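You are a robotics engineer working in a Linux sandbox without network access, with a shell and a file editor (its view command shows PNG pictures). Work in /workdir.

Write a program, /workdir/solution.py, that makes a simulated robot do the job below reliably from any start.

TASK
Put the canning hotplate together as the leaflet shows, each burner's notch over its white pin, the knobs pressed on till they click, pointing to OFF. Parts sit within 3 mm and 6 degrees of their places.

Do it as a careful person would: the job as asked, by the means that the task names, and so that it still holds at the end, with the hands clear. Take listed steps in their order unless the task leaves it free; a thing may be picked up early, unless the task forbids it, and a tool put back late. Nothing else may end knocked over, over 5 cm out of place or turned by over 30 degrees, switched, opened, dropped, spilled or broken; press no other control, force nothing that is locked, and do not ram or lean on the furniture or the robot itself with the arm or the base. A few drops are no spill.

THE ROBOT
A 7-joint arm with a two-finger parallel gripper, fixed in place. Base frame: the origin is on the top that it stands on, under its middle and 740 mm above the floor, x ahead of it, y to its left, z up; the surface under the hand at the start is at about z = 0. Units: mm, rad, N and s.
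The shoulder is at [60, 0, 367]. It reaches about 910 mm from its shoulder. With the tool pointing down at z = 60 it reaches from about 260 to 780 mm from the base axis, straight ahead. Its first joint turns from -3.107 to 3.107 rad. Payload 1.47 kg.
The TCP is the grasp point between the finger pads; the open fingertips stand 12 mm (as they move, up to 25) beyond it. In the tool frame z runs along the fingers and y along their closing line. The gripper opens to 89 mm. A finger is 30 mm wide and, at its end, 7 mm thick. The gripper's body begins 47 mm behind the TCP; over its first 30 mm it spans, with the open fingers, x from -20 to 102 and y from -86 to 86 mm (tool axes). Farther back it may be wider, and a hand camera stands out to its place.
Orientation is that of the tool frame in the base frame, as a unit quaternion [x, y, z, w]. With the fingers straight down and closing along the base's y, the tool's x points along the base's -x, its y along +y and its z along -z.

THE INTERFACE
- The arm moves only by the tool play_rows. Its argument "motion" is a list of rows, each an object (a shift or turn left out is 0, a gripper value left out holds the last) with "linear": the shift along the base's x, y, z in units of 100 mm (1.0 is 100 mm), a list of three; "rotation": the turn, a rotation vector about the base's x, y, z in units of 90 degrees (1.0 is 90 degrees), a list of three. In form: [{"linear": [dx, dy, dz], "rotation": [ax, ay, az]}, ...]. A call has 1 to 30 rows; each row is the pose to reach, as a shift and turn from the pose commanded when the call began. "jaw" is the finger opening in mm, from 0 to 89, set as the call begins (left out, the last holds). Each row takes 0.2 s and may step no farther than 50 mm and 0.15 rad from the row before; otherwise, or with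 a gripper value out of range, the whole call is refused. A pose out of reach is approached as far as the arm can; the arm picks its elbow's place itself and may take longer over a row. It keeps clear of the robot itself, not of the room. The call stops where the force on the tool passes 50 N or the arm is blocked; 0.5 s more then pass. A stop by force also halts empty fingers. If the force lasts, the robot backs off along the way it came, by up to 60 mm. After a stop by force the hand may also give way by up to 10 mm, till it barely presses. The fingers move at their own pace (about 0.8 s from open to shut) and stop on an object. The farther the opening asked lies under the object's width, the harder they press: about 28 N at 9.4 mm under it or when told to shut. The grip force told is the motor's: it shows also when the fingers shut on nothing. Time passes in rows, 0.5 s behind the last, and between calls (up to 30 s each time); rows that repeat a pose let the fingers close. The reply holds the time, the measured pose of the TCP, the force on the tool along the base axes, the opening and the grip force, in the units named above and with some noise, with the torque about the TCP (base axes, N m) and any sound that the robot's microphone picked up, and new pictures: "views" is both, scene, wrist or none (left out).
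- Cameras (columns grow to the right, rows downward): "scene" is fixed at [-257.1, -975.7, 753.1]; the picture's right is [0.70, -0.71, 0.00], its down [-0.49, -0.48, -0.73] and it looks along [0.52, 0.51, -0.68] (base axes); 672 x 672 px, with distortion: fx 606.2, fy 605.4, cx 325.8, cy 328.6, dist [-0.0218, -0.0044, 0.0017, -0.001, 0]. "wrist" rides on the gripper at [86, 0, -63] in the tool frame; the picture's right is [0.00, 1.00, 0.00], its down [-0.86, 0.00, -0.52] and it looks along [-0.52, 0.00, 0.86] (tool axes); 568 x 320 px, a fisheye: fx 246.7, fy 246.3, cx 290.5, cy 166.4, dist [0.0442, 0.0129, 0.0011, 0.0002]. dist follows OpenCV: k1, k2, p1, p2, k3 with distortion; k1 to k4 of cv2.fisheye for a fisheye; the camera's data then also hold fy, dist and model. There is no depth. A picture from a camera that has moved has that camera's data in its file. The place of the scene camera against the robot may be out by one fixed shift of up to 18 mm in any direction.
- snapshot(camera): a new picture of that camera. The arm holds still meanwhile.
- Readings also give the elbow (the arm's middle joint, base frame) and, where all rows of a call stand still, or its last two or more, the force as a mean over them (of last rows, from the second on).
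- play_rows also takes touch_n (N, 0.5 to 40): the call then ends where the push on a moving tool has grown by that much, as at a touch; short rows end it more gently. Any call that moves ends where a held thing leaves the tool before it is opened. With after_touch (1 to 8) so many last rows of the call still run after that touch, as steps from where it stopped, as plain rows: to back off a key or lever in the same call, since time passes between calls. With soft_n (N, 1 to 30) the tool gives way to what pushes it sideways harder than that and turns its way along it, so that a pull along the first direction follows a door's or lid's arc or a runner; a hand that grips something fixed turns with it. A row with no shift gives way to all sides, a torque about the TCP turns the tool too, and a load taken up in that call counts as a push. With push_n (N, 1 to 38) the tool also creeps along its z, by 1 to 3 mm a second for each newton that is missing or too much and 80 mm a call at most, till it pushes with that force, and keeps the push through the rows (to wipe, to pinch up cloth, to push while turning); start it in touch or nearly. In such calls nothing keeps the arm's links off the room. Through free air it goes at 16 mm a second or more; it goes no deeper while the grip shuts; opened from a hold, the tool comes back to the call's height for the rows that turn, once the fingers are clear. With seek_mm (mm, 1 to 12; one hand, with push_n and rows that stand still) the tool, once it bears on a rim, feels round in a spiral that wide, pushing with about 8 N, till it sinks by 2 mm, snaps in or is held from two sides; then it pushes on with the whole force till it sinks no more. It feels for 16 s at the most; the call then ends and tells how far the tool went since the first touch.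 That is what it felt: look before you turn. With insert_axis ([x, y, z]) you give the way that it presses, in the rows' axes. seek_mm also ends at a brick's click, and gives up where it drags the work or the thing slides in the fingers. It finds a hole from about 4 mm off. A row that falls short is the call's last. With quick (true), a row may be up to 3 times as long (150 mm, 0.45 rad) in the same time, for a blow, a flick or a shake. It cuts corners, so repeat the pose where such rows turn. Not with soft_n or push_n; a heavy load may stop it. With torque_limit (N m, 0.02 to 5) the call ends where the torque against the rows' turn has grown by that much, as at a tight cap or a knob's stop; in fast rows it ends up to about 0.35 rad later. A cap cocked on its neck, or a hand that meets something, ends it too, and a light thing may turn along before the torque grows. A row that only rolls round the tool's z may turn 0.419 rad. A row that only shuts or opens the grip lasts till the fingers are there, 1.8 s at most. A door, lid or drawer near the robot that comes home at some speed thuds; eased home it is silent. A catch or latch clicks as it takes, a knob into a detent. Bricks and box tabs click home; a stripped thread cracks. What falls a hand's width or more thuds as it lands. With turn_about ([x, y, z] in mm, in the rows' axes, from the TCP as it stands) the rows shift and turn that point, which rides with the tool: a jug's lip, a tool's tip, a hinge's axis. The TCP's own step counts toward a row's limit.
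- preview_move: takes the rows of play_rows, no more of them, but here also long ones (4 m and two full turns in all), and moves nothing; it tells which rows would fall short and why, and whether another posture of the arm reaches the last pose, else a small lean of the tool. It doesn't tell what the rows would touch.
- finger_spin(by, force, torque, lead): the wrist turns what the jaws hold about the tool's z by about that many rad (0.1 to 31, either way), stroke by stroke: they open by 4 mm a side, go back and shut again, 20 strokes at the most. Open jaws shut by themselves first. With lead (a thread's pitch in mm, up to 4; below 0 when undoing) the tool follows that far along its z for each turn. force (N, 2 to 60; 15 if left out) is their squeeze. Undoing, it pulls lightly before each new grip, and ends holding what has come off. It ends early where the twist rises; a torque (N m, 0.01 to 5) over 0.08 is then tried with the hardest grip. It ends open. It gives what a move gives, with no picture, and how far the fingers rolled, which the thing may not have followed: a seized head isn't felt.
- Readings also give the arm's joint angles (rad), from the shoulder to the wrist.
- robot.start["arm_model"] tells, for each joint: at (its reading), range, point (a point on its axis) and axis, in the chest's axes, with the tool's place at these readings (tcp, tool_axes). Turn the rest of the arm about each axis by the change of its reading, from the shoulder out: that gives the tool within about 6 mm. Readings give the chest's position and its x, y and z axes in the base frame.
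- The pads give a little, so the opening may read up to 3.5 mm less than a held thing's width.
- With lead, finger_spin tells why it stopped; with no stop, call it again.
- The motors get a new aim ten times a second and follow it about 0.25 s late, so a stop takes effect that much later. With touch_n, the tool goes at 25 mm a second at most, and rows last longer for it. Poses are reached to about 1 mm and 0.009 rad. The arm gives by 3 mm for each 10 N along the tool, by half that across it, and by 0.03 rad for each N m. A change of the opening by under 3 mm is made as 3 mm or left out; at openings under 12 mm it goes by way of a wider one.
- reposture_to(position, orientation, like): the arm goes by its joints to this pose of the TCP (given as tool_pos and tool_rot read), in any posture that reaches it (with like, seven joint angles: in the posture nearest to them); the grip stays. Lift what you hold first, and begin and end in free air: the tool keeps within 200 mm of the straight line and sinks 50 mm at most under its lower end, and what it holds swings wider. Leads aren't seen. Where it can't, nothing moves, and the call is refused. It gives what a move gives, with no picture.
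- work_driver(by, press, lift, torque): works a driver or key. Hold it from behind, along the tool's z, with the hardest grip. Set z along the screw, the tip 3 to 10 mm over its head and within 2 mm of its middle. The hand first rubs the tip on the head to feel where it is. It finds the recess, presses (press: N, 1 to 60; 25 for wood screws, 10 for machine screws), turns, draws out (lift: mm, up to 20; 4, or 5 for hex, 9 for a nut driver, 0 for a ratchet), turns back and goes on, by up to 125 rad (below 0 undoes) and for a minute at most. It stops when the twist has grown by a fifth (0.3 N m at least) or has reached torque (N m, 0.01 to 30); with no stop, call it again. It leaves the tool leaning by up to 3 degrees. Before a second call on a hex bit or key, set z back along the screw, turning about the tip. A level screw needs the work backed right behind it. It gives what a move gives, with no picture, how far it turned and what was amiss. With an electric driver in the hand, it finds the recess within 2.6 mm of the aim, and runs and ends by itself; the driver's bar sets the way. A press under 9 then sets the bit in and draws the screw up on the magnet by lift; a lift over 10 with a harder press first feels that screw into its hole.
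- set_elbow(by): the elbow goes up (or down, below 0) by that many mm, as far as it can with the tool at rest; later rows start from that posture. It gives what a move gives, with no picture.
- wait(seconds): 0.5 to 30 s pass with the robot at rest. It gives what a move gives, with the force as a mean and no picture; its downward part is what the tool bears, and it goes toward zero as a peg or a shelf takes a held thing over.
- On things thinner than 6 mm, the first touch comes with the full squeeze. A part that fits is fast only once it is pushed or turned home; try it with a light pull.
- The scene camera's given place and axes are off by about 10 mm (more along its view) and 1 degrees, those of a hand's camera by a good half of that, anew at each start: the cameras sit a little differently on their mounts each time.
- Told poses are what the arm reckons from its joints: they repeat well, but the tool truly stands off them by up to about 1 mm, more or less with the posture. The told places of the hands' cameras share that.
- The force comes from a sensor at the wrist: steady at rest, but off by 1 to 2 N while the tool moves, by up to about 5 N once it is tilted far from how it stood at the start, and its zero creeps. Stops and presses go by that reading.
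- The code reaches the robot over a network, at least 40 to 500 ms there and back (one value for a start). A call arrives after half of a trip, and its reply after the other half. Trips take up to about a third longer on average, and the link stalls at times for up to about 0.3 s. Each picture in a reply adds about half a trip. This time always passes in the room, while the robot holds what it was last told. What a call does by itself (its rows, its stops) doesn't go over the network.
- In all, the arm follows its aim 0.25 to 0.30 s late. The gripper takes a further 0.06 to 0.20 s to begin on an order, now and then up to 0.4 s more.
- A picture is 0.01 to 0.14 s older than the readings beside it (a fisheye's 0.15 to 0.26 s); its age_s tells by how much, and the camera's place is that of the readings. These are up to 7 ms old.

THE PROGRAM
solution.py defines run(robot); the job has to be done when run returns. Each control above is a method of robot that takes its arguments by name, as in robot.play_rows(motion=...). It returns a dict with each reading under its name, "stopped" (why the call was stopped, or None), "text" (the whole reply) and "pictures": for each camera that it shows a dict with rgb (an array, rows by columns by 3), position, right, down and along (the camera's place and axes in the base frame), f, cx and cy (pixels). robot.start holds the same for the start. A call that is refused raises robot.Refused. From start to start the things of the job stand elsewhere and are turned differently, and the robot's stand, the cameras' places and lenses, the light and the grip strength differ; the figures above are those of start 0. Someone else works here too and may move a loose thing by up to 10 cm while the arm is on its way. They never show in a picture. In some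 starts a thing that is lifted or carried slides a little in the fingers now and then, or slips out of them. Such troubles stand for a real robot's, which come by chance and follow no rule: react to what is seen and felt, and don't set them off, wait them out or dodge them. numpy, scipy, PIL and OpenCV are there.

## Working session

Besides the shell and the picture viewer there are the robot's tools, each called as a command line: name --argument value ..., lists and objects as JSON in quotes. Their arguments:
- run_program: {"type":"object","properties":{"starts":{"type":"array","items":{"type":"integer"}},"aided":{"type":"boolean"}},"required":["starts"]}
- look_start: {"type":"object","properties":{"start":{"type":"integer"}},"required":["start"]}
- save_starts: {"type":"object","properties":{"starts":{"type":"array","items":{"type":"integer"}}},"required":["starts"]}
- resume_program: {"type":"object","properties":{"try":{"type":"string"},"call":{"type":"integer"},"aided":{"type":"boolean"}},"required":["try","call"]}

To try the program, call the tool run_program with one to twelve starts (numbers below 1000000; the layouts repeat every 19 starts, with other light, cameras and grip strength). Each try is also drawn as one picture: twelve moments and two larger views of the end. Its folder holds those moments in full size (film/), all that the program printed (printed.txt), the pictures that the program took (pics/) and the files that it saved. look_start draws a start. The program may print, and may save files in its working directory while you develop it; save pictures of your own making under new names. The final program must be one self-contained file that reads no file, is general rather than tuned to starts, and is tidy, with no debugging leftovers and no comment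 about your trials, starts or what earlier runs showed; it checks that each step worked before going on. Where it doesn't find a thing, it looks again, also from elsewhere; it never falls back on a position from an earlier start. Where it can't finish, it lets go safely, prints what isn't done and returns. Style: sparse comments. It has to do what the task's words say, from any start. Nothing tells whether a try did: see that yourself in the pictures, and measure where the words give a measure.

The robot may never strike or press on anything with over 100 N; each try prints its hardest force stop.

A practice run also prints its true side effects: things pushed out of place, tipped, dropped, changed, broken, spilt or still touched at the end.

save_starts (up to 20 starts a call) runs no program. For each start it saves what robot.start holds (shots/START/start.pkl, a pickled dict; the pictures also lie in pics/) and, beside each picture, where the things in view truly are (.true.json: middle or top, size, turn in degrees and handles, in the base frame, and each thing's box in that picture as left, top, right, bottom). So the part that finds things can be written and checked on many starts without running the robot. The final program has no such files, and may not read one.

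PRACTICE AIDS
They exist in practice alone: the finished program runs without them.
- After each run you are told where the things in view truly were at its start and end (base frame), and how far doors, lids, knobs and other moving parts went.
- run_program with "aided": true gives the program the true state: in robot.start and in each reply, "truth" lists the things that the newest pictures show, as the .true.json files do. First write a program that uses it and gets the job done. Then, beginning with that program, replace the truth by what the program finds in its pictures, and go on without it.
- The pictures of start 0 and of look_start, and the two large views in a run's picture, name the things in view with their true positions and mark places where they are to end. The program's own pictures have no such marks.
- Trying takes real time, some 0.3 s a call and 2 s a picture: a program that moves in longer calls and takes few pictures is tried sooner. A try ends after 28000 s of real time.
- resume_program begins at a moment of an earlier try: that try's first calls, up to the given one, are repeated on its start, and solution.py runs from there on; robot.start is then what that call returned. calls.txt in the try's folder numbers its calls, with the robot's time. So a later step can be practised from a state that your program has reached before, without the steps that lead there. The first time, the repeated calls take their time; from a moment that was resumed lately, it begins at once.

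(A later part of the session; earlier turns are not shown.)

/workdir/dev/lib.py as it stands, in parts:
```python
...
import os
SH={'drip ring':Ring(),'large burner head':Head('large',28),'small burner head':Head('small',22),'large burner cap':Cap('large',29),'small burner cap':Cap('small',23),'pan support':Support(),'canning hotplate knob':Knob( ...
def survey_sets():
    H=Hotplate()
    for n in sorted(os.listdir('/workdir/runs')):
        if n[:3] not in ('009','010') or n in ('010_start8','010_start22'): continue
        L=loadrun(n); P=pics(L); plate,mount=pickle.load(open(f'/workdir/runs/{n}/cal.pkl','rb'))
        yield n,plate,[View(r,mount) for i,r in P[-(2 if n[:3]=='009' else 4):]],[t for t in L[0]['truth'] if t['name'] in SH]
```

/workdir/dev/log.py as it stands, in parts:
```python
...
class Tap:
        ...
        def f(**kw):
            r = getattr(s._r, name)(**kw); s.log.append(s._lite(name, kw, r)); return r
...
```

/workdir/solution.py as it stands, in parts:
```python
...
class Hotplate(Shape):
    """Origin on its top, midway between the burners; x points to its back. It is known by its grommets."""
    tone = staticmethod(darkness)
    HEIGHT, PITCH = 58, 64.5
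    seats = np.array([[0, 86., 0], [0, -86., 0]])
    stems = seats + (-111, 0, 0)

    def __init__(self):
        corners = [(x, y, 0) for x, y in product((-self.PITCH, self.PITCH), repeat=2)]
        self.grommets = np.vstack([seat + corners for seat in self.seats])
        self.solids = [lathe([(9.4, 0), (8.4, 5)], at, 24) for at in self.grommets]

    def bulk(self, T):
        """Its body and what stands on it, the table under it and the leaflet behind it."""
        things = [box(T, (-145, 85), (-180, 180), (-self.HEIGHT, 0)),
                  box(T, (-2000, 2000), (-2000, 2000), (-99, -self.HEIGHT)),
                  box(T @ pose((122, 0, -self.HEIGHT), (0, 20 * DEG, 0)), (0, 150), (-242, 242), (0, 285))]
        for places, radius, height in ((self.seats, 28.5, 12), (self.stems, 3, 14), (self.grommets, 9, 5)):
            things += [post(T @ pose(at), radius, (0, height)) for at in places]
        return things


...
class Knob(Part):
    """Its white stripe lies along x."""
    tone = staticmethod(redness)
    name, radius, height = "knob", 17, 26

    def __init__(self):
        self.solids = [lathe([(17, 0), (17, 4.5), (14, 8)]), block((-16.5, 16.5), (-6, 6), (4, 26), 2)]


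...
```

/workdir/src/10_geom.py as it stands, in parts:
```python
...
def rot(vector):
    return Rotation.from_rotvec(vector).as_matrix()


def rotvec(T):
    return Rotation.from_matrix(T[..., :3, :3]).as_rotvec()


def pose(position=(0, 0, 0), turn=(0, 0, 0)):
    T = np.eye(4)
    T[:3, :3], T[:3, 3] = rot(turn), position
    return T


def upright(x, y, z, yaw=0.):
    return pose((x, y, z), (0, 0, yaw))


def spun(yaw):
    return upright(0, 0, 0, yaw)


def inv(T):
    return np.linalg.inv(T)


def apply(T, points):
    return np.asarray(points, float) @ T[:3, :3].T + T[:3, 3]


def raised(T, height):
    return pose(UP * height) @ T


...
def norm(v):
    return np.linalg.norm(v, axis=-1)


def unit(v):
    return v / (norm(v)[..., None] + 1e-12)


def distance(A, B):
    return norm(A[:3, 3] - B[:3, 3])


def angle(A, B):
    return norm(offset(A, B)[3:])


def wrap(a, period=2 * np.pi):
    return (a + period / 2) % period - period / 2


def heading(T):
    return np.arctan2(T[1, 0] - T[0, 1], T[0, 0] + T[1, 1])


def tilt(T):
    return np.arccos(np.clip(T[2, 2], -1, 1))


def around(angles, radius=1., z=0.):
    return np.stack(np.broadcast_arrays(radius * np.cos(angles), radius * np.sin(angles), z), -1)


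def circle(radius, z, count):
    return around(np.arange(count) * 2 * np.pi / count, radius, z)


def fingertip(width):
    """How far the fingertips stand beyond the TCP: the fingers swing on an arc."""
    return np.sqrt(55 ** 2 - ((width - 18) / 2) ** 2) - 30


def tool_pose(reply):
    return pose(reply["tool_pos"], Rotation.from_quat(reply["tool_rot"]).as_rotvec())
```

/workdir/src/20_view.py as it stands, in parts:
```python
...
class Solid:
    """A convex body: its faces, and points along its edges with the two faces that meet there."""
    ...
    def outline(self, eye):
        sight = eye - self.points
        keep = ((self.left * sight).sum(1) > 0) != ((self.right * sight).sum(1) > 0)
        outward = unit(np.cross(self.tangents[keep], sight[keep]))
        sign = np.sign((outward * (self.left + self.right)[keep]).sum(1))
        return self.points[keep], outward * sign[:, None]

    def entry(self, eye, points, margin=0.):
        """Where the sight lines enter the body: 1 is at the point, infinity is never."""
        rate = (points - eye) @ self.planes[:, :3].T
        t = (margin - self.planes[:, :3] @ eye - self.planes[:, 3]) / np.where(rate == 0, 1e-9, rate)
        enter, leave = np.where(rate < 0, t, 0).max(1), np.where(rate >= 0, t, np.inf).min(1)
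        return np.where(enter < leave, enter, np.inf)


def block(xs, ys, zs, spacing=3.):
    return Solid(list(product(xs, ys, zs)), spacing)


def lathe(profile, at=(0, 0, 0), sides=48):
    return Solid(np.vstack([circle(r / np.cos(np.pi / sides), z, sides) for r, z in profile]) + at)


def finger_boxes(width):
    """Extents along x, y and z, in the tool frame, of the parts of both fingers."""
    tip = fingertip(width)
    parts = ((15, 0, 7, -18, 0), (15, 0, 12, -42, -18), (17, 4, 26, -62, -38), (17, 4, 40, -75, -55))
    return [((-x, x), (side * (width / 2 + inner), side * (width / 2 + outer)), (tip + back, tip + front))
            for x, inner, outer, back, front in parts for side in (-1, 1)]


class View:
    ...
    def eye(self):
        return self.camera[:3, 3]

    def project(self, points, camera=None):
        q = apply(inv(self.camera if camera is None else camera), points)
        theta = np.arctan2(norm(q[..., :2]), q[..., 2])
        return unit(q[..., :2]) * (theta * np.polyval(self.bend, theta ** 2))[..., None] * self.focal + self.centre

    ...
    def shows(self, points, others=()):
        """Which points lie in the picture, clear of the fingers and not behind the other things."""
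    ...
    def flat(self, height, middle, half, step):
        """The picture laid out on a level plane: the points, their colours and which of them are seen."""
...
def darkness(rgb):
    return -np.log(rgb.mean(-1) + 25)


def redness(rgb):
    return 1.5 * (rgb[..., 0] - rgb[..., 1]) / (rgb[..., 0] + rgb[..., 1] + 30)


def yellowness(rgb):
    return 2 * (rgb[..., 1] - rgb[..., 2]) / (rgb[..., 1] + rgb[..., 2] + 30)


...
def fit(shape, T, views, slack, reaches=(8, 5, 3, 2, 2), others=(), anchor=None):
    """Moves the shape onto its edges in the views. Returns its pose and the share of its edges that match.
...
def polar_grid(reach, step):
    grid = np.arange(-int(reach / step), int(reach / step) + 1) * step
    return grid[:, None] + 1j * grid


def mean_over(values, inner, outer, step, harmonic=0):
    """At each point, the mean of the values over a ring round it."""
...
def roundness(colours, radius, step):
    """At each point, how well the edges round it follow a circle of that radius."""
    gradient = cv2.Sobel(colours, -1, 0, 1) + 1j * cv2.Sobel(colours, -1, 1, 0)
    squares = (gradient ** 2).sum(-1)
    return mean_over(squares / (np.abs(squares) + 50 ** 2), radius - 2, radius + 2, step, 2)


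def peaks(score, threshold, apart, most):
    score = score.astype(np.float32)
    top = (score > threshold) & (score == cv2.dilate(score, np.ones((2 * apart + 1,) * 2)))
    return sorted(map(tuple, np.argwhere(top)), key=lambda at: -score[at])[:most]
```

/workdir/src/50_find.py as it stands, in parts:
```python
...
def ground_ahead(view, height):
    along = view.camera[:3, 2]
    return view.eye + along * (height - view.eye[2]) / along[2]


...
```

View /workdir/dev/a.png

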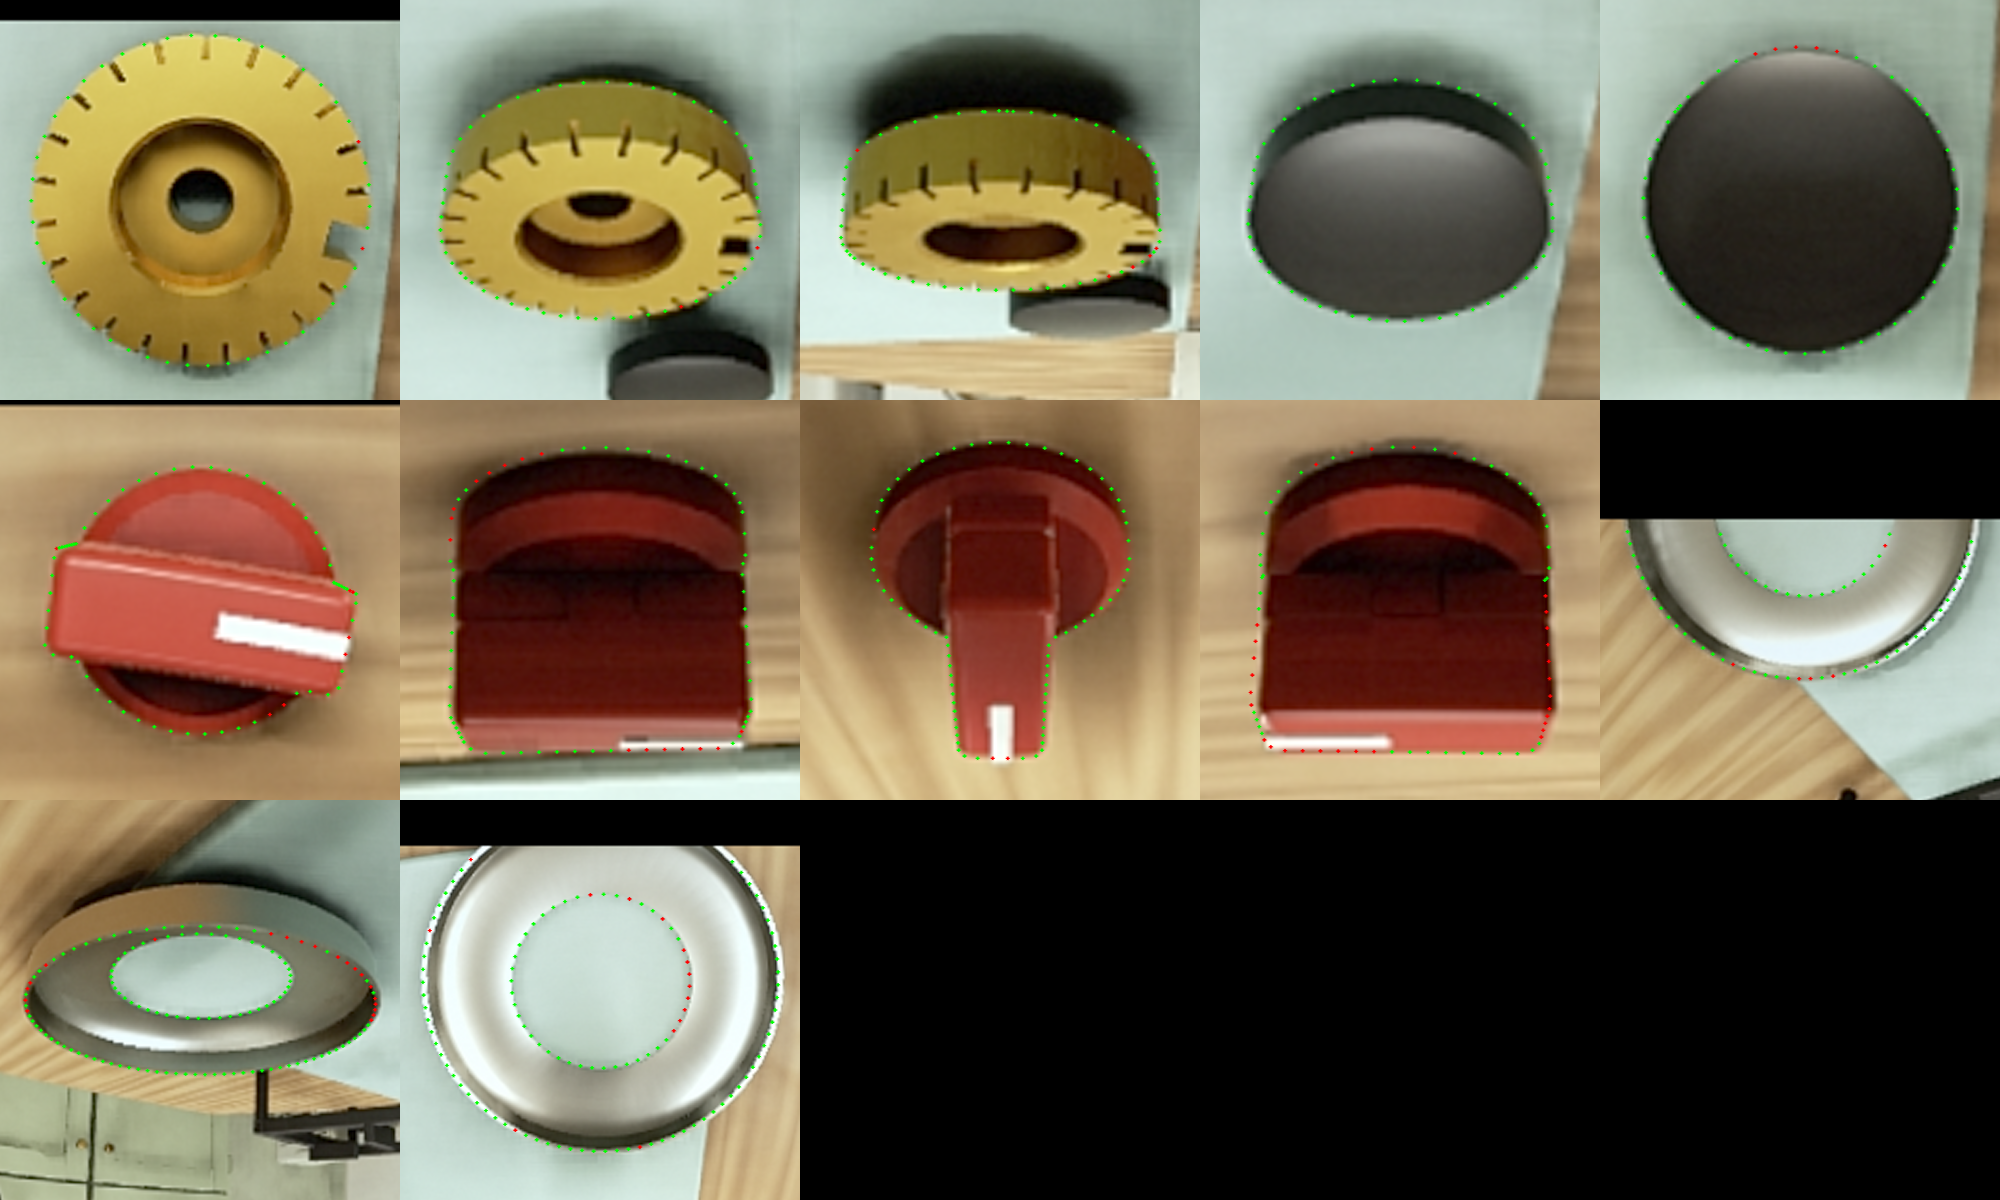

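```bash
cd /workdir; cat > src/25_room.py <<'E'


# ---------------------------------------------------------------- room to move

def box(T, xs, ys, zs):
    low, high = np.sort([xs, ys, zs]).T
    return inv(T @ pose((low + high) / 2)), (high - low) / 2, None


def post(T, radius, zs, bore=None):
    bore = -radius if bore is None else bore
    half = np.array([radius - bore, radius, zs[1] - zs[0]]) / 2
    return inv(T @ pose(UP * np.mean(zs))), half, (radius + bore) / 2


def gaps_to(obstacle, points):
    T, half, radius = obstacle
    gaps = np.abs(apply(T, points))
    if radius is not None:
        gaps[..., 0], gaps[..., 1] = np.abs(norm(gaps[..., :2]) - radius), 0
    gaps -= half
    return norm(np.maximum(gaps, 0)) + np.minimum(gaps.max(-1), 0)


def clearance(frames, points, obstacles, enough=40.):
    """For each frame, the least distance from the obstacles of the points that ride with it."""
    frames = np.asarray(frames)
    least = np.full(len(frames), enough)
    for group in (points[norm(points) < 75], points[norm(points) >= 75]):
        if len(group):
            middle = group.mean(0)
            middles, size = frames[:, :3, :3] @ middle + frames[:, :3, 3], norm(group - middle).max()
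            world = group @ frames[:, :3, :3].transpose(0, 2, 1) + frames[:, None, :3, 3]
            for obstacle in obstacles:
                near = gaps_to(obstacle, middles) < size + least
                least[near] = np.minimum(least[near], gaps_to(obstacle, world[near]).min(1))
    return least


def skin(extents, spacing):
    """Points on the faces of a box."""
    axes = [np.linspace(a, b, int(abs(b - a) / spacing) + 2) for a, b in extents]
    points = np.array(list(product(*axes)))
    return points[(np.abs(points[:, :, None] - np.array(extents)) < 1e-6).any((1, 2))]


@cache
def hand_points(*widths):
    """The fingers at these openings, and with some room to spare the camera, the gripper and the wrist."""
    body = [((20, 108), (-36, 36), (-104, -41)), ((-42, 42), (-58, 58), (-150, -66)),
            ((-52, 52), (-52, 52), (-290, -150))]
    fingers = [skin(extents, 6 if i < 4 else 12) for width in widths for i, extents in enumerate(finger_boxes(width))]
    return np.vstack(fingers + [skin(extents, 26) for extents in body])


def hand(yaw, lean=0.):
    """Fingers down and the camera on the side of yaw, leaning so that the fingers point to that side."""
    return spun(yaw) @ pose(turn=(0, -lean, 0)) @ pose(turn=(np.pi, 0, 0))


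STAND = [box(np.eye(4), (-150, 136), (-130, 200), (55, 100)), post(upright(60, 0, 0), 70, (100, 450))]
E
cat > src/30_parts.py <<'E'


# ---------------------------------------------------------------- the things

STEP = 1.5  # mm to a cell of a picture laid out flat
Grip = namedtuple("Grip", "entry held cost")  # the tool in the part's frame, before and after the fingers shut


class Shape:
    """A thing with its origin under its middle: convex solids, a tone that sets it off, and marks on it."""
    tone, solids = None, ()

    def marks(self, eye):
        return []

    def edges(self, eye):
        groups = []
        for solid in self.solids if self.tone else ():
            points, outward = solid.outline(eye)
            free = np.ones(len(points), bool)
            for other, step in product(self.solids, (.2, 1.5)):
                if other is not solid:
                    free &= np.isinf(other.entry(eye, points + outward * step))
            groups.append((points[free], outward[free], np.ones(free.sum(), bool)))
        for points, tangents in self.marks(eye):
            groups.append((points, unit(np.cross(tangents, eye - points)), np.zeros(len(points), bool)))
        return [np.concatenate(column) for column in zip(*groups)]


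class Hotplate(Shape):
    """Origin on its top, midway between the burners; x points to its back. It is known by its grommets."""
    tone = staticmethod(darkness)
    HEIGHT, PITCH = 58, 64.5
    seats = np.array([[0, 86., 0], [0, -86., 0]])
    stems = seats + (-111, 0, 0)

    def __init__(self):
        corners = [(x, y, 0) for x, y in product((-self.PITCH, self.PITCH), repeat=2)]
        self.grommets = np.vstack([seat + corners for seat in self.seats])
        self.solids = [lathe([(9.4, 0), (8.4, 5)], at, 24) for at in self.grommets]

    def bulk(self, T):
        """Its body and what stands on it, the table under it and the leaflet behind it."""
        things = [box(T, (-145, 85), (-180, 180), (-self.HEIGHT, 0)),
                  box(T, (-2000, 2000), (-2000, 2000), (-400, -self.HEIGHT)),
                  box(T @ pose((122, 0, -self.HEIGHT), (0, 20 * DEG, 0)), (0, 60), (-242, 242), (0, 285))]
        for places, radius, height in ((self.seats, 28.5, 12), (self.stems, 3, 14), (self.grommets, 9, 5)):
            things += [post(T @ pose(at), radius, (0, height)) for at in places]
        return things


class Part(Shape):
    """width: between the pads. drop: how far over its place it is clear of it. symmetry: equal ways round."""
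    name, radius, height, width, drop, symmetry = "", 0, 0, 0, 0, 1
    tilt_slack, yaw_slack = 3, .01

    def bulk(self, T):
        return [post(T, self.radius, (0, self.height))]

    def in_the_way(self):
        """What of it the fingers must not touch."""
        return []

    def grip(self, at, yaw, lean, depth, cost=0., slant=0.):
        """The pads shut on the point, with their tips that far beyond it."""
        held = hand(yaw, lean * DEG) @ pose(UP * (depth - fingertip(self.width)))
        return Grip(pose(at, (0, slant * DEG, 0)) @ held, pose(at) @ held, cost + (lean / 25) ** 2)

    @cached_property
    def grips(self):
        grips = self.possible_grips()
        floor = box(np.eye(4), (-200, 200), (-200, 200), (-20, 0))
        room = clearance([g.held for g in grips], hand_points(self.width), self.in_the_way() + [floor])
        return [g for g, spare in zip(grips, room) if spare > 1.4]

    @cached_property
    def points(self):
        return np.vstack([solid.points[::3] for solid in self.solids])

    def guesses(self, view, level, middle, half):
        """Poses at which it may stand on that level, the likeliest first."""
        points, colours, seen = view.flat(level + self.sighted_at, middle, half + 1.5 * self.radius, STEP)
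        score, yaw = self.likeness(colours, seen)
        yaw = np.broadcast_to(yaw, seen.shape)
        return [upright(*points[at][:2], level, yaw[at]) for at in peaks(score * seen, .3, 12, 3)]

    def likeness(self, colours, seen):
        tone, r = self.tone(colours), self.radius
        contrast = mean_over(tone, 0, r - 2, STEP) - mean_over(tone, r + 4, r + 10, STEP)
        hue = mean_over(self.coloured(colours), .5 * r, r - 2, STEP)
        return np.clip(contrast / .4, 0, 1) * hue * (.3 + roundness(colours, r, STEP)), 0.

    def colour_share(self, T, view):
        points = apply(T, self.face)
        points = points[view.shows(points)]
        return self.coloured(view.colours(view.project(points[None]))).mean() if len(points) else 0.

    def settle(self, T, views, slack=None, **options):
        """Its pose near T, and how well the views bear it out."""
        slack = (8, 8, 5, self.tilt_slack, self.tilt_slack, 8) if slack is None else slack
        return fit(self, T, views, (*slack[:5], min(slack[5], self.yaw_slack)), **options)

    def first_fit(self, guess, views):
        return self.settle(guess, views)


class Ring(Part):
    name, radius, height, width, drop, symmetry = "drip ring", 58, 16, 5, 21, 24
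    tilt_slack = 6

    def __init__(self):
        self.solids = [lathe([(31, 0), (58, 5.5), (58, 16)])]
        self.sighted_at, self.face = 16, circle(44, 4, 24)

    def marks(self, eye):
        rim, hole = circle(56.8, 16, 84), circle(30.5, 1, 48)
        hole = hole[norm((hole + (eye - hole) * 15 / (eye[2] - 1))[:, :2]) < 54]
        return [(points, np.cross(UP, points)) for points in (rim, hole)]

    def coloured(self, rgb):
        return np.abs(redness(rgb)) < .25

    def likeness(self, colours, seen):
        return roundness(colours, 56.5, STEP), 0.

    def bulk(self, T):
        return [post(T, 58, (0, 5)), post(T, 58, (0, 16), 55)]

    def possible_grips(self):
        return [self.grip((56, 0, 12), side * 90 * DEG, lean, 4 - abs(lean) / 4, abs(lean) / 10 + slant / 8, slant)
                for side, lean, slant in product((-1, 1), (-8, 0, 8), (0, 6, 13, 20))]


class Head(Part):
    """Its notch lies along x, and it has a flame slot every 15 degrees."""
    tone = staticmethod(yellowness)
    height, drop = 22, 10

    def __init__(self, size, radius):
        self.name, self.radius, self.width = size + " burner head", radius, 2 * radius
        self.solids = [lathe([(radius, 10), (radius, 22)]), lathe([(9.8, 0), (9.8, 10)], sides=24)]
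        self.sighted_at, self.face = 17, circle(.75 * radius, 22, 25)

    def coloured(self, rgb):
        return (yellowness(rgb) > .3) & (redness(rgb) < .45)

    def possible_grips(self):
        return [self.grip((0, 0, 16), yaw * DEG, lean, depth, (2.5 - depth) / 4 + .4 * abs(np.sin(yaw * DEG)))
                for yaw, lean, depth in product(range(0, 360, 15), (-24, -12, 0, 12, 24), (2.5, .5, -1.5))
                if abs(wrap(yaw, 180)) <= 60]

    def notch(self, T, views):
        """The turn from T to the notch, set right by the slots, and how clearly the notch shows."""
        angles = np.arange(360) * DEG
        band = apply(T, around(angles, self.radius - np.arange(1.3, 4, .5)[:, None], self.height))
        gaps, slots, weight = np.zeros(360), 0., np.full(360, .3)
        for view in views:
            seen = view.shows(band[2]) / (norm(view.eye - T[:3, 3]) / 150) ** 2
            tones = np.log(view.colours(view.project(band)).mean(0) + 30)
            change = tones - median_filter(tones, (45, 1), mode="wrap")
            gaps += seen * median_filter(norm(change), int(5 / self.radius / DEG), mode="wrap")
            slots += (seen * np.clip(-change[:, 0], -.3, .3)) @ np.exp(24j * angles)
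            weight += seen
        gaps = uniform_filter1d(gaps / weight, int(5 / self.radius / DEG), mode="wrap")
        best = angles[np.argmax(gaps)]
        rival = gaps[np.abs(wrap(angles - best)) > 25 * DEG].max()
        return wrap(best + wrap(np.angle(slots) / 24 - best, 15 * DEG)), gaps.max() / (rival + .02)

    def settle(self, T, views, slack=None, **options):
        T, match = super().settle(T, views, slack, **options)
        turn, clarity = self.notch(T, views)
        return T @ spun(turn if clarity > 1.5 or slack is None else wrap(turn, 15 * DEG)), match


class Cap(Part):
    tone = staticmethod(darkness)
    height, drop, symmetry = 16, 6, 24

    def __init__(self, size, radius):
        self.name, self.radius, self.width = size + " burner cap", radius, 2 * radius
        self.solids = [lathe([(radius, 5.7), (radius, 13.7), (radius * .6, 15.3), (1, 16)]),
                       lathe([(11, 0), (11, 5.7)], sides=24)]
        self.sighted_at, self.face = 10, circle(.7 * radius, 15, 24)

    def coloured(self, rgb):
        return (np.ptp(rgb, axis=-1) < 20 + .2 * rgb.mean(-1)) & (rgb.mean(-1) < 150)

    def possible_grips(self):
        return [self.grip((0, 0, 9.7), 0, lean, 3.7 - abs(lean) / 7) for lean in (-24, -12, 0, 12, 24)]


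class Support(Part):
    tone = staticmethod(darkness)
    name, radius, height, width, drop, symmetry = "pan support", 96, 48, 5.5, 5, 4
    tilt_slack, yaw_slack = 5, 8
    coloured = Cap.coloured

    def __init__(self):
        p = Hotplate.PITCH
        quarter = [block((p - 3.45, p + 3.45), (-p - 3.45, p + 3.45), (31, 38.9)),
                   lathe([(2.5, 0), (4, 1.3), (4, 31)], (p, p, 0), 16), block((34.2, 68), (-2.75, 2.75), (36.8, 48))]
        self.solids = [Solid(apply(spun(k * np.pi / 2), s.corners), 4) for s in quarter for k in range(4)]
        self.sighted_at = 35
        self.face = np.array([apply(spun(k * np.pi / 2), (p, y, 35)) for k in range(4) for y in range(-60, 61, 12)])

    def likeness(self, colours, seen):
        thin = cv2.morphologyEx(darkness(colours), cv2.MORPH_TOPHAT, np.ones((13, 13)))
        thin = (np.minimum(thin, .6) / .6 * seen).astype(np.float32)
        yaws, scores = np.arange(0, 90, 2) * DEG, []
        for yaw in yaws:
            grid = polar_grid(105, STEP) * np.exp(-1j * yaw)
            beside = np.abs(np.maximum(np.abs(grid.real), np.abs(grid.imag)) - Hotplate.PITCH)
            bars, gaps = beside < 2.5, (beside > 10) & (beside < 13)
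            scores.append(cv2.filter2D(thin, -1, bars / bars.sum() - gaps / gaps.sum()))
        return np.max(scores, 0), yaws[np.argmax(scores, 0)]

    def bulk(self, T):
        return [box(T, *zip(s.corners.min(0), s.corners.max(0))) for s in self.solids]

    def in_the_way(self):
        return self.bulk(np.eye(4))[:8]

    def possible_grips(self):
        return [self.grip((r, 0, 42.5), yaw, lean, depth, (r - 44) / 10 + (7 - depth) / 6)
                for r, yaw, lean, depth in product((40, 44, 48), (0, np.pi), range(-40, 41, 10), (7, 3, 0))]


class Knob(Part):
    """Its white stripe lies along x."""
    tone = staticmethod(redness)
    name, radius, height, width, drop = "knob", 17, 26, 11.8, 12
    tilt_slack, yaw_slack = 12, 20

    def __init__(self):
        fin = [(sx * x, sy * y, z) for sx, sy in product((-1, 1), repeat=2)
               for x, y, z in ((15.8, 5.7, 4), (15.8, 5.7, 24.7), (14.5, 4.4, 26.2))]
        self.solids = [lathe([(17, 0), (17, 4.5), (14, 8.2)]), Solid(fin, 2)]
        self.sighted_at, self.face = 10, circle(11, 8, 24)
        self.stripe = np.arange(4, 14.1, 1.5)[:, None] * (1, 0, 0) + UP * 26.2

    def coloured(self, rgb):
        return redness(rgb) > .35

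    def marks(self, eye):
        return [(self.stripe + (0, y, 0), self.stripe * (1, 0, 0)) for y in (-1.5, 1.5)]

    def in_the_way(self):
        return [post(np.eye(4), 17, (0, 5)), post(np.eye(4), 14.5, (0, 8.2))]

    def possible_grips(self):
        return [self.grip((0, 0, 19), yaw, lean, depth, (8.5 - depth) / 8)
                for yaw, lean, depth in product((0, np.pi), range(-40, 41, 8), (8.5, 6.5, 4.5, 2.5, .5))]

    def whiteness(self, T, views):
        ends = apply(T, [self.stripe, self.stripe * (-1, 1, 1)])
        return np.mean([np.diff(redness(view.colours(view.project(ends))).mean(1)) for view in views])

    def first_fit(self, guess, views):
        """Tries the fin all ways round; the stripe tells which end is which."""
        fits = [self.settle(guess @ spun(yaw), views, reaches=(6, 4, 2)) for yaw in np.arange(8) * np.pi / 4]
        return self.settle(max(fits, key=lambda f: f[1] + self.whiteness(f[0], views))[0], views)
E
cat > src/40_arm.py <<'E'


# ---------------------------------------------------------------- the arm

class Trouble(Exception):
    """A step did not work."""


class Chain:
    """The arm's kinematics, for many poses at once."""

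    def __init__(self, start):
        model = start["arm_model"]
        chest = pose(start["chest position"], rotvec(np.array(start["chest axes"]).T))
        self.at, self.limits = np.array(model["at"]), np.array(model["range"])
        self.points, self.axes = apply(chest, model["point"]), unit(model["axis"] @ chest[:3, :3].T)
        self.tool = chest @ pose(model["tcp"], rotvec(np.array(model["tool_axes"]).T))
        self.base = self.points[0] * (1, 1, 0)

    def azimuth(self, points):
        return np.arctan2(points[..., 1] - self.base[1], points[..., 0] - self.base[0])

    def forward(self, joints):
        T, points, axes = np.tile(np.eye(4), (len(joints), 1, 1)), [], []
        for point, axis, change in zip(self.points, self.axes, (joints - self.at).T):
            points.append(T[:, :3, :3] @ point + T[:, :3, 3])
            axes.append(T[:, :3, :3] @ axis)
            link = np.tile(np.eye(4), (len(joints), 1, 1))
            link[:, :3, :3] = rot(change[:, None] * axis)
            link[:, :3, 3] = point - link[:, :3, :3] @ point
            T = T @ link
        return T @ self.tool, np.stack(points, 1), np.stack(axes, 1)

    def solve(self, tools):
        """Joint angles with the elbow up, and by how many mm they miss."""
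        tools = np.asarray(tools)
        azimuth = self.azimuth(tools[:, :3, 3] - 247 * tools[:, :3, 2])
        like = np.tile([0, .2, 0, 2.2, 0, .8, 0], (len(tools), 1))
        like[:, 0], like[:, 6] = azimuth, wrap(azimuth - np.arctan2(tools[:, 1, 0], tools[:, 0, 0]))
        joints = like.copy()
        for step in range(24):
            now, points, axes = self.forward(joints)
            error = np.c_[(tools - now)[:, :3, 3] / 300, rotvec(tools @ inv(now))][..., None]
            Jt = np.concatenate([np.cross(axes, now[:, None, :3, 3] - points) / 300, axes], 2)
            J = Jt.transpose(0, 2, 1)
            back = Jt @ inv(J @ Jt + 3e-4 * np.eye(6))
            pull = (like - joints)[..., None] * np.array([0, 0, .3, 0, .15, 0, 0])[:, None] * (step < 18)
            change = (back @ (error - J @ pull) + pull)[..., 0]
            change /= np.maximum(1, np.abs(change).max(1, keepdims=True) / .4)
            joints = np.clip(joints + change, *self.limits.T)
        return joints, 300 * norm(error[..., 0])

    def strain(self, tools):
        """0 for an easy pose, about 1 near the end of a joint's travel, infinite out of reach."""
        joints, miss = self.solve(tools)
        spare = np.c_[(2.92 - np.abs(joints[:, 6])) / .6, (joints[:, 3] - .6) / .5, (3.14 - joints[:, 3]) / .15,
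                      (1.3 - np.abs(joints[:, 2])) / 1., (1.9 - np.abs(joints[:, 4])) / 1.4]
        return np.where((miss < 1) & (spare.min(1) > 0), (np.maximum(1 - spare, 0) ** 2).sum(1), np.inf)

    def polar(self, T):
        """Azimuth, radius and height of the TCP, the hand's lean, and its roll from the arm's direction."""
        axis = np.cross(-UP, T[:3, 2])
        lean = unit(axis) * np.arctan2(norm(axis), -T[2, 2])
        x, azimuth = rot(-lean) @ T[:3, 0], self.azimuth(T[:3, 3])
        return np.r_[azimuth, norm((T[:3, 3] - self.base)[:2]), T[2, 3], lean, wrap(np.arctan2(x[1], x[0]) - azimuth)]

    def sweep(self, A, B, step=42., bow=0.):
        """Rows from A to B round the base, bowed outward; the hand rolls the way that its last joint allows."""
        first, last = self.polar(A), self.polar(B)
        if angle(A, B) < .3:
            last[6] = first[6] + wrap(last[6] - first[6])

        def rows(count):
            stations = np.linspace(first, last, count + 1)
            stations[:, 1] += bow * np.sin(np.linspace(0, np.pi, count + 1))
            return [pose(self.base + around(*c[:3]), c[3:6]) @ hand(c[0] + c[6]) for c in stations]

        longest = max(max(distance(*pair) / step, angle(*pair) / .135) for pair in pairwise(rows(10)))
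        return rows(int(10 * longest) + 1)[1:]


class Arm:
    def __init__(self, robot):
        self.robot, self.reply, self.chain = robot, robot.start, Chain(robot.start)

    @property
    def tool(self):
        return tool_pose(self.reply)

    @property
    def width(self):
        return self.reply["width"]

    def play(self, poses, **options):
        """Plays the poses as rows of one call. Returns why it stopped early, if it did."""
        here = self.tool
        rows = [{"linear": ((T - here)[:3, 3] / 100).tolist(),
                 "rotation": (rotvec(T @ inv(here)) / (np.pi / 2)).tolist()} for T in poses]
        self.reply = self.robot.play_rows(motion=rows, **options)
        return self.reply["stopped"]

    def follow(self, poses, **options):
        """Plays a way of any length, in stretches short enough to keep the elbow up."""
        for _ in range(20):
            swing = np.abs(self.chain.azimuth(np.array(poses)[:, :3, 3]) - self.chain.azimuth(self.tool[:3, 3]))
            count = min(22, np.argmax(np.r_[swing, 9] > 50 * DEG))
            count = len(poses) if len(poses) <= count + 2 else max(count, 1)
            stopped = self.play(poses[:count], **options)
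            missed = distance(self.tool, poses[count - 1]) > 6 or angle(self.tool, poses[count - 1]) > .06
            if stopped or missed:
                return stopped or "out of reach"
            self.raise_elbow()
            if count == len(poses):
                return None
            poses = self.chain.sweep(self.tool, poses[count], 48) + poses[count + 1:]
        return "the way is too long"

    def glide(self, goal, step=42., **options):
        return self.follow(self.chain.sweep(self.tool, goal, step) + [goal], **options)

    def hold(self, rows=1, **options):
        self.reply = self.robot.play_rows(motion=[{}] * rows, **options)

    def elbow_swing(self):
        joints, miss = self.chain.solve([self.tool])
        return np.abs(joints[0] - self.reply["joint angles"])[[0, 2, 4]].max() * (miss[0] < 1), joints[0]

    def raise_elbow(self):
        if self.elbow_swing()[0] > .45:
            try:
                self.reply = self.robot.set_elbow(by=200)
            except self.robot.Refused:
                pass

    def straighten(self):
        """In free air: brings the arm into its plain posture, whatever posture it has."""
        swing, joints = self.elbow_swing()
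        if swing > .45:
            try:
                self.reply = self.robot.reposture_to(position=list(map(float, self.reply["tool_pos"])),
                                                     orientation=list(map(float, self.reply["tool_rot"])),
                                                     like=joints.tolist())
            except self.robot.Refused:
                pass

    def route(self, goal, points, obstacles, margin=16.):
        """Rows up, across and down to the goal: the shortest way that keeps the points clear."""
        here, sweep = self.tool, self.chain.sweep
        a, b = here[:3, 3], goal[:3, 3]
        ends = clearance([here, goal], points, obstacles)
        ways = [(0, [(here, goal, 0)])]
        for rise, bow, out in product((0, 25, 50, 80, 120, 170, 230), (0, -60, 60, -130, 130), (0, 50)):
            z = max(a[2], b[2]) + rise
            first = pose(unit((a - self.chain.base) * (1, 1, 0)) * out) @ raised(here, z - a[2])
            last = raised(goal, z - b[2])
            legs = [leg for leg in ((here, first, 0), (first, last, bow), (last, goal, 0))
                    if distance(*leg[:2]) > .5 or angle(*leg[:2]) > .005]
            ways += [(1 + 2 * rise + .7 * abs(bow) + out, legs)] * bool(legs)
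        best, least = None, margin / 2
        for _, legs in sorted(ways, key=lambda way: way[0]):
            probes = np.array([T for A, B, bow in legs for T in sweep(A, B, 15, bow)])
            needed = np.minimum((ends - 2 + .15 * norm(probes[:, None, :3, 3] - [a, b])).min(1), margin)
            lack = (needed - clearance(probes, points, obstacles, margin)).max()
            if lack < least and (self.chain.solve(probes)[1] < 1.5).all():
                best, least = legs, lack
                if lack <= 0:
                    break
        if best is None:
            raise Trouble("there is no free way for the arm")
        return [T for A, B, bow in best for T in sweep(A, B, 42, bow)] + [goal]
E
cat > src/00_head.py <<'E'
"""Assembles the canning hotplate: drip rings, burner heads, caps, pan supports, knobs."""
from collections import namedtuple
from functools import cache, cached_property
from itertools import pairwise, product

import cv2
import numpy as np
from scipy.ndimage import median_filter, uniform_filter1d
from scipy.spatial import ConvexHull
from scipy.spatial.transform import Rotation

UP = np.array([0., 0., 1.])
DEG = np.pi / 180
E
cd dev; cat > t9.py <<'E'
from lib import *
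import time
for S in SH.values(): print(S.name,len(S.grips))
for n,plate,vs,truth in survey_sets():
    print(n); t0=time.time()
    for name,S in SH.items():
        tr=[t for t in truth if t['name']==name]; line=''
        for pair in ([vs[:2],vs[2:]] if len(vs)==4 else [vs[:1],vs[1:]]):
            for g in S.guesses(pair[-1],4,ground_ahead(pair[-1],4),300):
                T,m=S.first_fit(g,pair); c=S.colour_share(T,pair[-1])
                t=min(tr,key=lambda t:norm(t['centre'][:2]-T[:2,3])); e=apply(T,(0,0,S.height/2))-t['centre']
                if norm(e)<15:
                    y=wrap(heading(T)/DEG-t['yaw']-(-90 if 'head' in name else 90),360/S.symmetry)
                    line+=f" [{m:.2f} c{c:.1f} {e[0]:.0f},{e[1]:.0f},{e[2]:.0f} t{tilt(T)/DEG:.0f}/{t['tilt']}"+(f" y{y:.0f}" if S.symmetry<9 else '')+(f" n{S.notch(T,pair)[1]:.1f}" if 'head' in name else '')+"]"
                elif m>.35: line+=f" x{m:.2f}/c{c:.1f}/z{T[2,3]:.0f}"
        print('  ',S.name[:12].ljust(12),line)
print(time.time()-t0)
E
timeout 550 python3 t9.py
```

```text
drip ring 24
large burner head 270
small burner head 270
large burner cap 5
small burner cap 5
pan support 118
knob 50
009_start0
   drip ring     [0.99 c1.0 -3,0,-8 t2/6] x0.67/c0.0/z14 x0.48/c1.0/z1 [0.92 c1.0 0,0,1 t3/0]
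   large burner  [1.00 c1.0 -0,1,-4 t1/0 y-6 n2.3] x0.82/c0.4/z6 x0.41/c1.0/z7
   small burner  x0.64/c1.0/z6 [1.00 c1.0 0,-3,-8 t4/0 y5 n2.1]
   large burner  x0.57/c0.8/z-10 [1.00 c1.0 -1,0,1 t2/0] x0.41/c1.0/z5
   small burner  [0.98 c0.9 -2,-1,3 t2/0] x0.69/c0.5/z4 x0.60/c0.5/z2 x0.41/c1.0/z6 x0.52/c1.0/z5
   pan support   [1.00 c1.0 -1,-0,-0 t3/4 y0] [0.97 c1.0 0,-0,-1 t4/4 y0]
   knob          [0.87 c0.7 3,-3,7 t12/0 y-4] x0.37/c1.0/z9 [1.00 c1.0 1,2,7 t1/0 y-2]
009_start13
   drip ring     [0.77 c1.0 -2,-2,-6 t7/0] x0.56/c1.0/z7 x0.83/c1.0/z-10 x0.39/c1.0/z2
   large burner  [0.98 c1.0 2,2,-8 t1/0 y-5 n2.6] x0.38/c1.0/z5
   small burner  x0.77/c1.0/z62 [0.96 c1.0 1,-4,-10 t3/0 y4 n1.4]
   large burner  x0.56/c0.8/z-7 [0.93 c1.0 -0,0,3 t2/0]
   small burner  [0.94 c0.9 -1,-1,3 t2/0] x0.46/c0.5/z2 x0.80/c1.0/z75
   pan support   [1.00 c1.0 2,0,-1 t3/4 y0] [0.96 c1.0 0,-0,-1 t4/4 y-0]
   knob          [0.96 c0.9 2,-2,5 t3/0 y-4] [0.99 c0.9 3,0,6 t2/0 y2]
009_start4
   drip ring     [0.92 c1.0 -4,-4,-7 t4/0] x0.64/c0.0/z11 [0.79 c1.0 -1,-1,-1 t9/0] x0.54/c1.0/z-2
   large burner  [0.95 c1.0 -2,2,-7 t1/0 y-0 n1.2] x0.39/c0.6/z-0
   small burner  x0.57/c1.0/z-1 [0.91 c1.0 2,-1,-0 t2/0 y-5 n2.9]
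   large burner  x0.63/c0.9/z-10 x0.39/c1.0/z3 x0.35/c1.0/z2 [1.00 c1.0 2,1,4 t2/0] x0.59/c0.6/z7
   small burner  [1.00 c1.0 -3,-0,4 t2/0] x0.71/c0.6/z3 x0.41/c1.0/z6 x1.00/c1.0/z79 x1.00/c1.0/z79
   pan support   [1.00 c1.0 -0,1,0 t4/4 y1] [0.91 c1.0 -1,2,1 t3/3 y1]
   knob          [1.00 c0.9 -1,-4,6 t1/0 y1] [1.00 c1.0 4,-0,8 t1/0 y-1]
010_start1
   drip ring     [0.84 c1.0 -5,-2,-9 t6/0] x0.68/c1.0/z5 x0.62/c1.0/z10 [0.86 c1.0 0,1,-0 t2/0] x0.45/c1.0/z4
   large burner  [0.96 c1.0 1,2,-8 t3/0 y-5 n2.1] x0.46/c0.8/z-24
   small burner  x0.60/c1.0/z6 [0.96 c1.0 -1,-1,-1 t2/0 y-6 n1.6]
   large burner  x0.60/c1.0/z-37 x0.56/c0.6/z1 x0.54/c0.3/z6 [0.95 c1.0 -1,-1,-0 t2/0]
   small burner  [1.00 c1.0 -1,-2,4 t1/0] x0.69/c0.8/z3 x0.57/c0.8/z8 x0.38/c1.0/z15 x0.38/c1.0/z5
   pan support   [1.00 c1.0 -1,-1,-0 t0/0 y-0] x0.50/c0.3/z4 x0.48/c0.5/z8 [0.94 c1.0 -0,-1,-0 t3/3 y-0]
   knob          x0.94/c1.0/z24 [0.93 c0.6 -1,-0,0 t1/0 y0]
010_start12
   drip ring     [0.94 c1.0 -2,-1,-6 t5/0] x0.60/c1.0/z4 x0.80/c1.0/z-11 x0.42/c1.0/z6 x0.61/c1.0/z10
   large burner  [0.95 c1.0 1,3,-8 t2/0 y-7 n2.7] x0.60/c1.0/z-42
   small burner  x0.75/c1.0/z65 [0.95 c1.0 2,-2,-5 t6/0 y5 n1.5] x0.46/c1.0/z9
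   large burner  x0.64/c0.9/z-33 [1.00 c1.0 1,1,2 t1/0] x0.35/c1.0/z3 x0.36/c1.0/z3
   small burner  [1.00 c0.9 -0,-1,2 t2/0] x0.69/c0.5/z1 x0.59/c1.0/z75 x0.37/c1.0/z4
   pan support   [0.99 c1.0 1,-0,-1 t3/4 y-0] x0.35/c0.4/z5 [0.95 c1.0 2,-0,-0 t4/4 y-0] x0.35/c0.5/z1
   knob          [0.99 c0.9 1,-2,5 t0/0 y0] [1.00 c1.0 3,1,5 t1/0 y0]
010_start14
   drip ring     [0.67 c1.0 1,-1,1 t16/0] x0.55/c1.0/z8 x0.55/c1.0/z-4 [0.92 c1.0 2,-0,5 t3/0] x0.37/c1.0/z9 x0.39/c1.0/z4
   large burner  [0.99 c1.0 2,3,-8 t5/0 y5 n3.4] x0.36/c0.8/z-26 x0.41/c1.0/z1
   small burner  x0.94/c1.0/z74 [0.90 c1.0 1,-1,-1 t4/0 y7 n3.2]
   large burner  x0.67/c0.9/z-39 x0.69/c0.7/z33 [0.94 c0.8 1,0,2 t2/0]
   small burner  [0.99 c1.0 -1,-2,5 t2/0] x0.46/c0.8/z1
   pan support   [1.00 c1.0 0,-1,1 t4/4 y0] x0.36/c0.5/z7 x0.35/c0.4/z4 [0.94 c1.0 0,0,1 t3/3 y-0] x0.36/c0.5/z2
   knob          [0.85 c1.0 10,-1,8 t27/22 y106] [1.00 c1.0 1,1,3 t0/0 y-0]
010_start15
   drip ring     [0.98 c1.0 -4,0,-10 t3/8] x0.45/c1.0/z5 x0.59/c1.0/z3 [0.89 c1.0 -0,0,2 t4/0]
   large burner  [0.96 c1.0 -1,1,-5 t5/0 y7 n1.2] x0.64/c0.6/z12 x0.37/c1.0/z-21
   small burner  x0.67/c1.0/z1 x0.38/c0.8/z6 [0.82 c1.0 -1,-0,-3 t2/0 y-10 n5.5]
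   large burner  x0.67/c0.8/z-34 [0.98 c0.8 -1,-0,-0 t2/0]
   small burner  [1.00 c0.8 -2,-2,4 t1/0]
   pan support   [0.99 c1.0 -1,-1,-1 t4/4 y-0] [0.97 c1.0 -0,-0,-1 t3/3 y0]
   knob          [0.84 c1.0 6,-1,6 t21/0 y40] [0.96 c0.9 -1,-0,1 t0/0 y-1]
010_start18
   drip ring     [0.85 c1.0 -3,-2,-9 t7/0] x0.64/c1.0/z6 x0.61/c1.0/z2 x0.75/c1.0/z-11 x0.41/c1.0/z3 x0.51/c0.8/z10
   large burner  [0.96 c1.0 1,2,-8 t1/0 y-5 n3.4] x0.43/c1.0/z-37
   small burner  x0.83/c1.0/z70 [0.95 c1.0 3,-0,-1 t7/0 y-5 n1.4]
   large burner  x0.71/c0.9/z-41 [1.00 c1.0 1,-0,2 t1/0] x0.40/c1.0/z5 x0.45/c1.0/z5
   small burner  [1.00 c0.9 -0,-2,4 t1/0] x0.66/c0.5/z1 x0.51/c0.2/z-3 x0.40/c1.0/z5 x0.39/c1.0/z8
   pan support   [0.99 c1.0 1,-1,-1 t3/3 y0] x0.39/c0.4/z-1 [0.99 c1.0 1,-0,-0 t3/4 y0]
   knob          [0.75 c0.7 5,-6,5 t23/0 y33] [1.00 c1.0 3,1,8 t1/0 y0]
010_start29
   drip ring     [0.82 c1.0 -4,-2,-10 t6/0] x0.61/c1.0/z7 x0.41/c1.0/z6 [0.72 c1.0 1,1,-5 t6/0]
   large burner  [0.95 c1.0 0,2,-6 t7/0 y3 n1.7] x0.38/c0.6/z-17
   small burner  x0.72/c1.0/z67 [0.97 c1.0 2,-2,-2 t8/0 y8 n1.3]
   large burner  x0.70/c0.9/z-32 [1.00 c1.0 1,-0,1 t2/0]
   small burner  [0.99 c0.9 -0,-2,4 t1/0] x0.56/c0.4/z-0 x0.57/c0.5/z6 x0.37/c0.9/z19
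   pan support   [1.00 c1.0 1,-1,0 t4/4 y0] x0.38/c0.5/z5 x0.37/c0.4/z2 [0.97 c1.0 2,-1,0 t3/3 y0]
   knob          [0.79 c0.7 5,-2,3 t16/0 y-20] [1.00 c0.9 1,-0,2 t1/0 y1]
4.117837905883789
```

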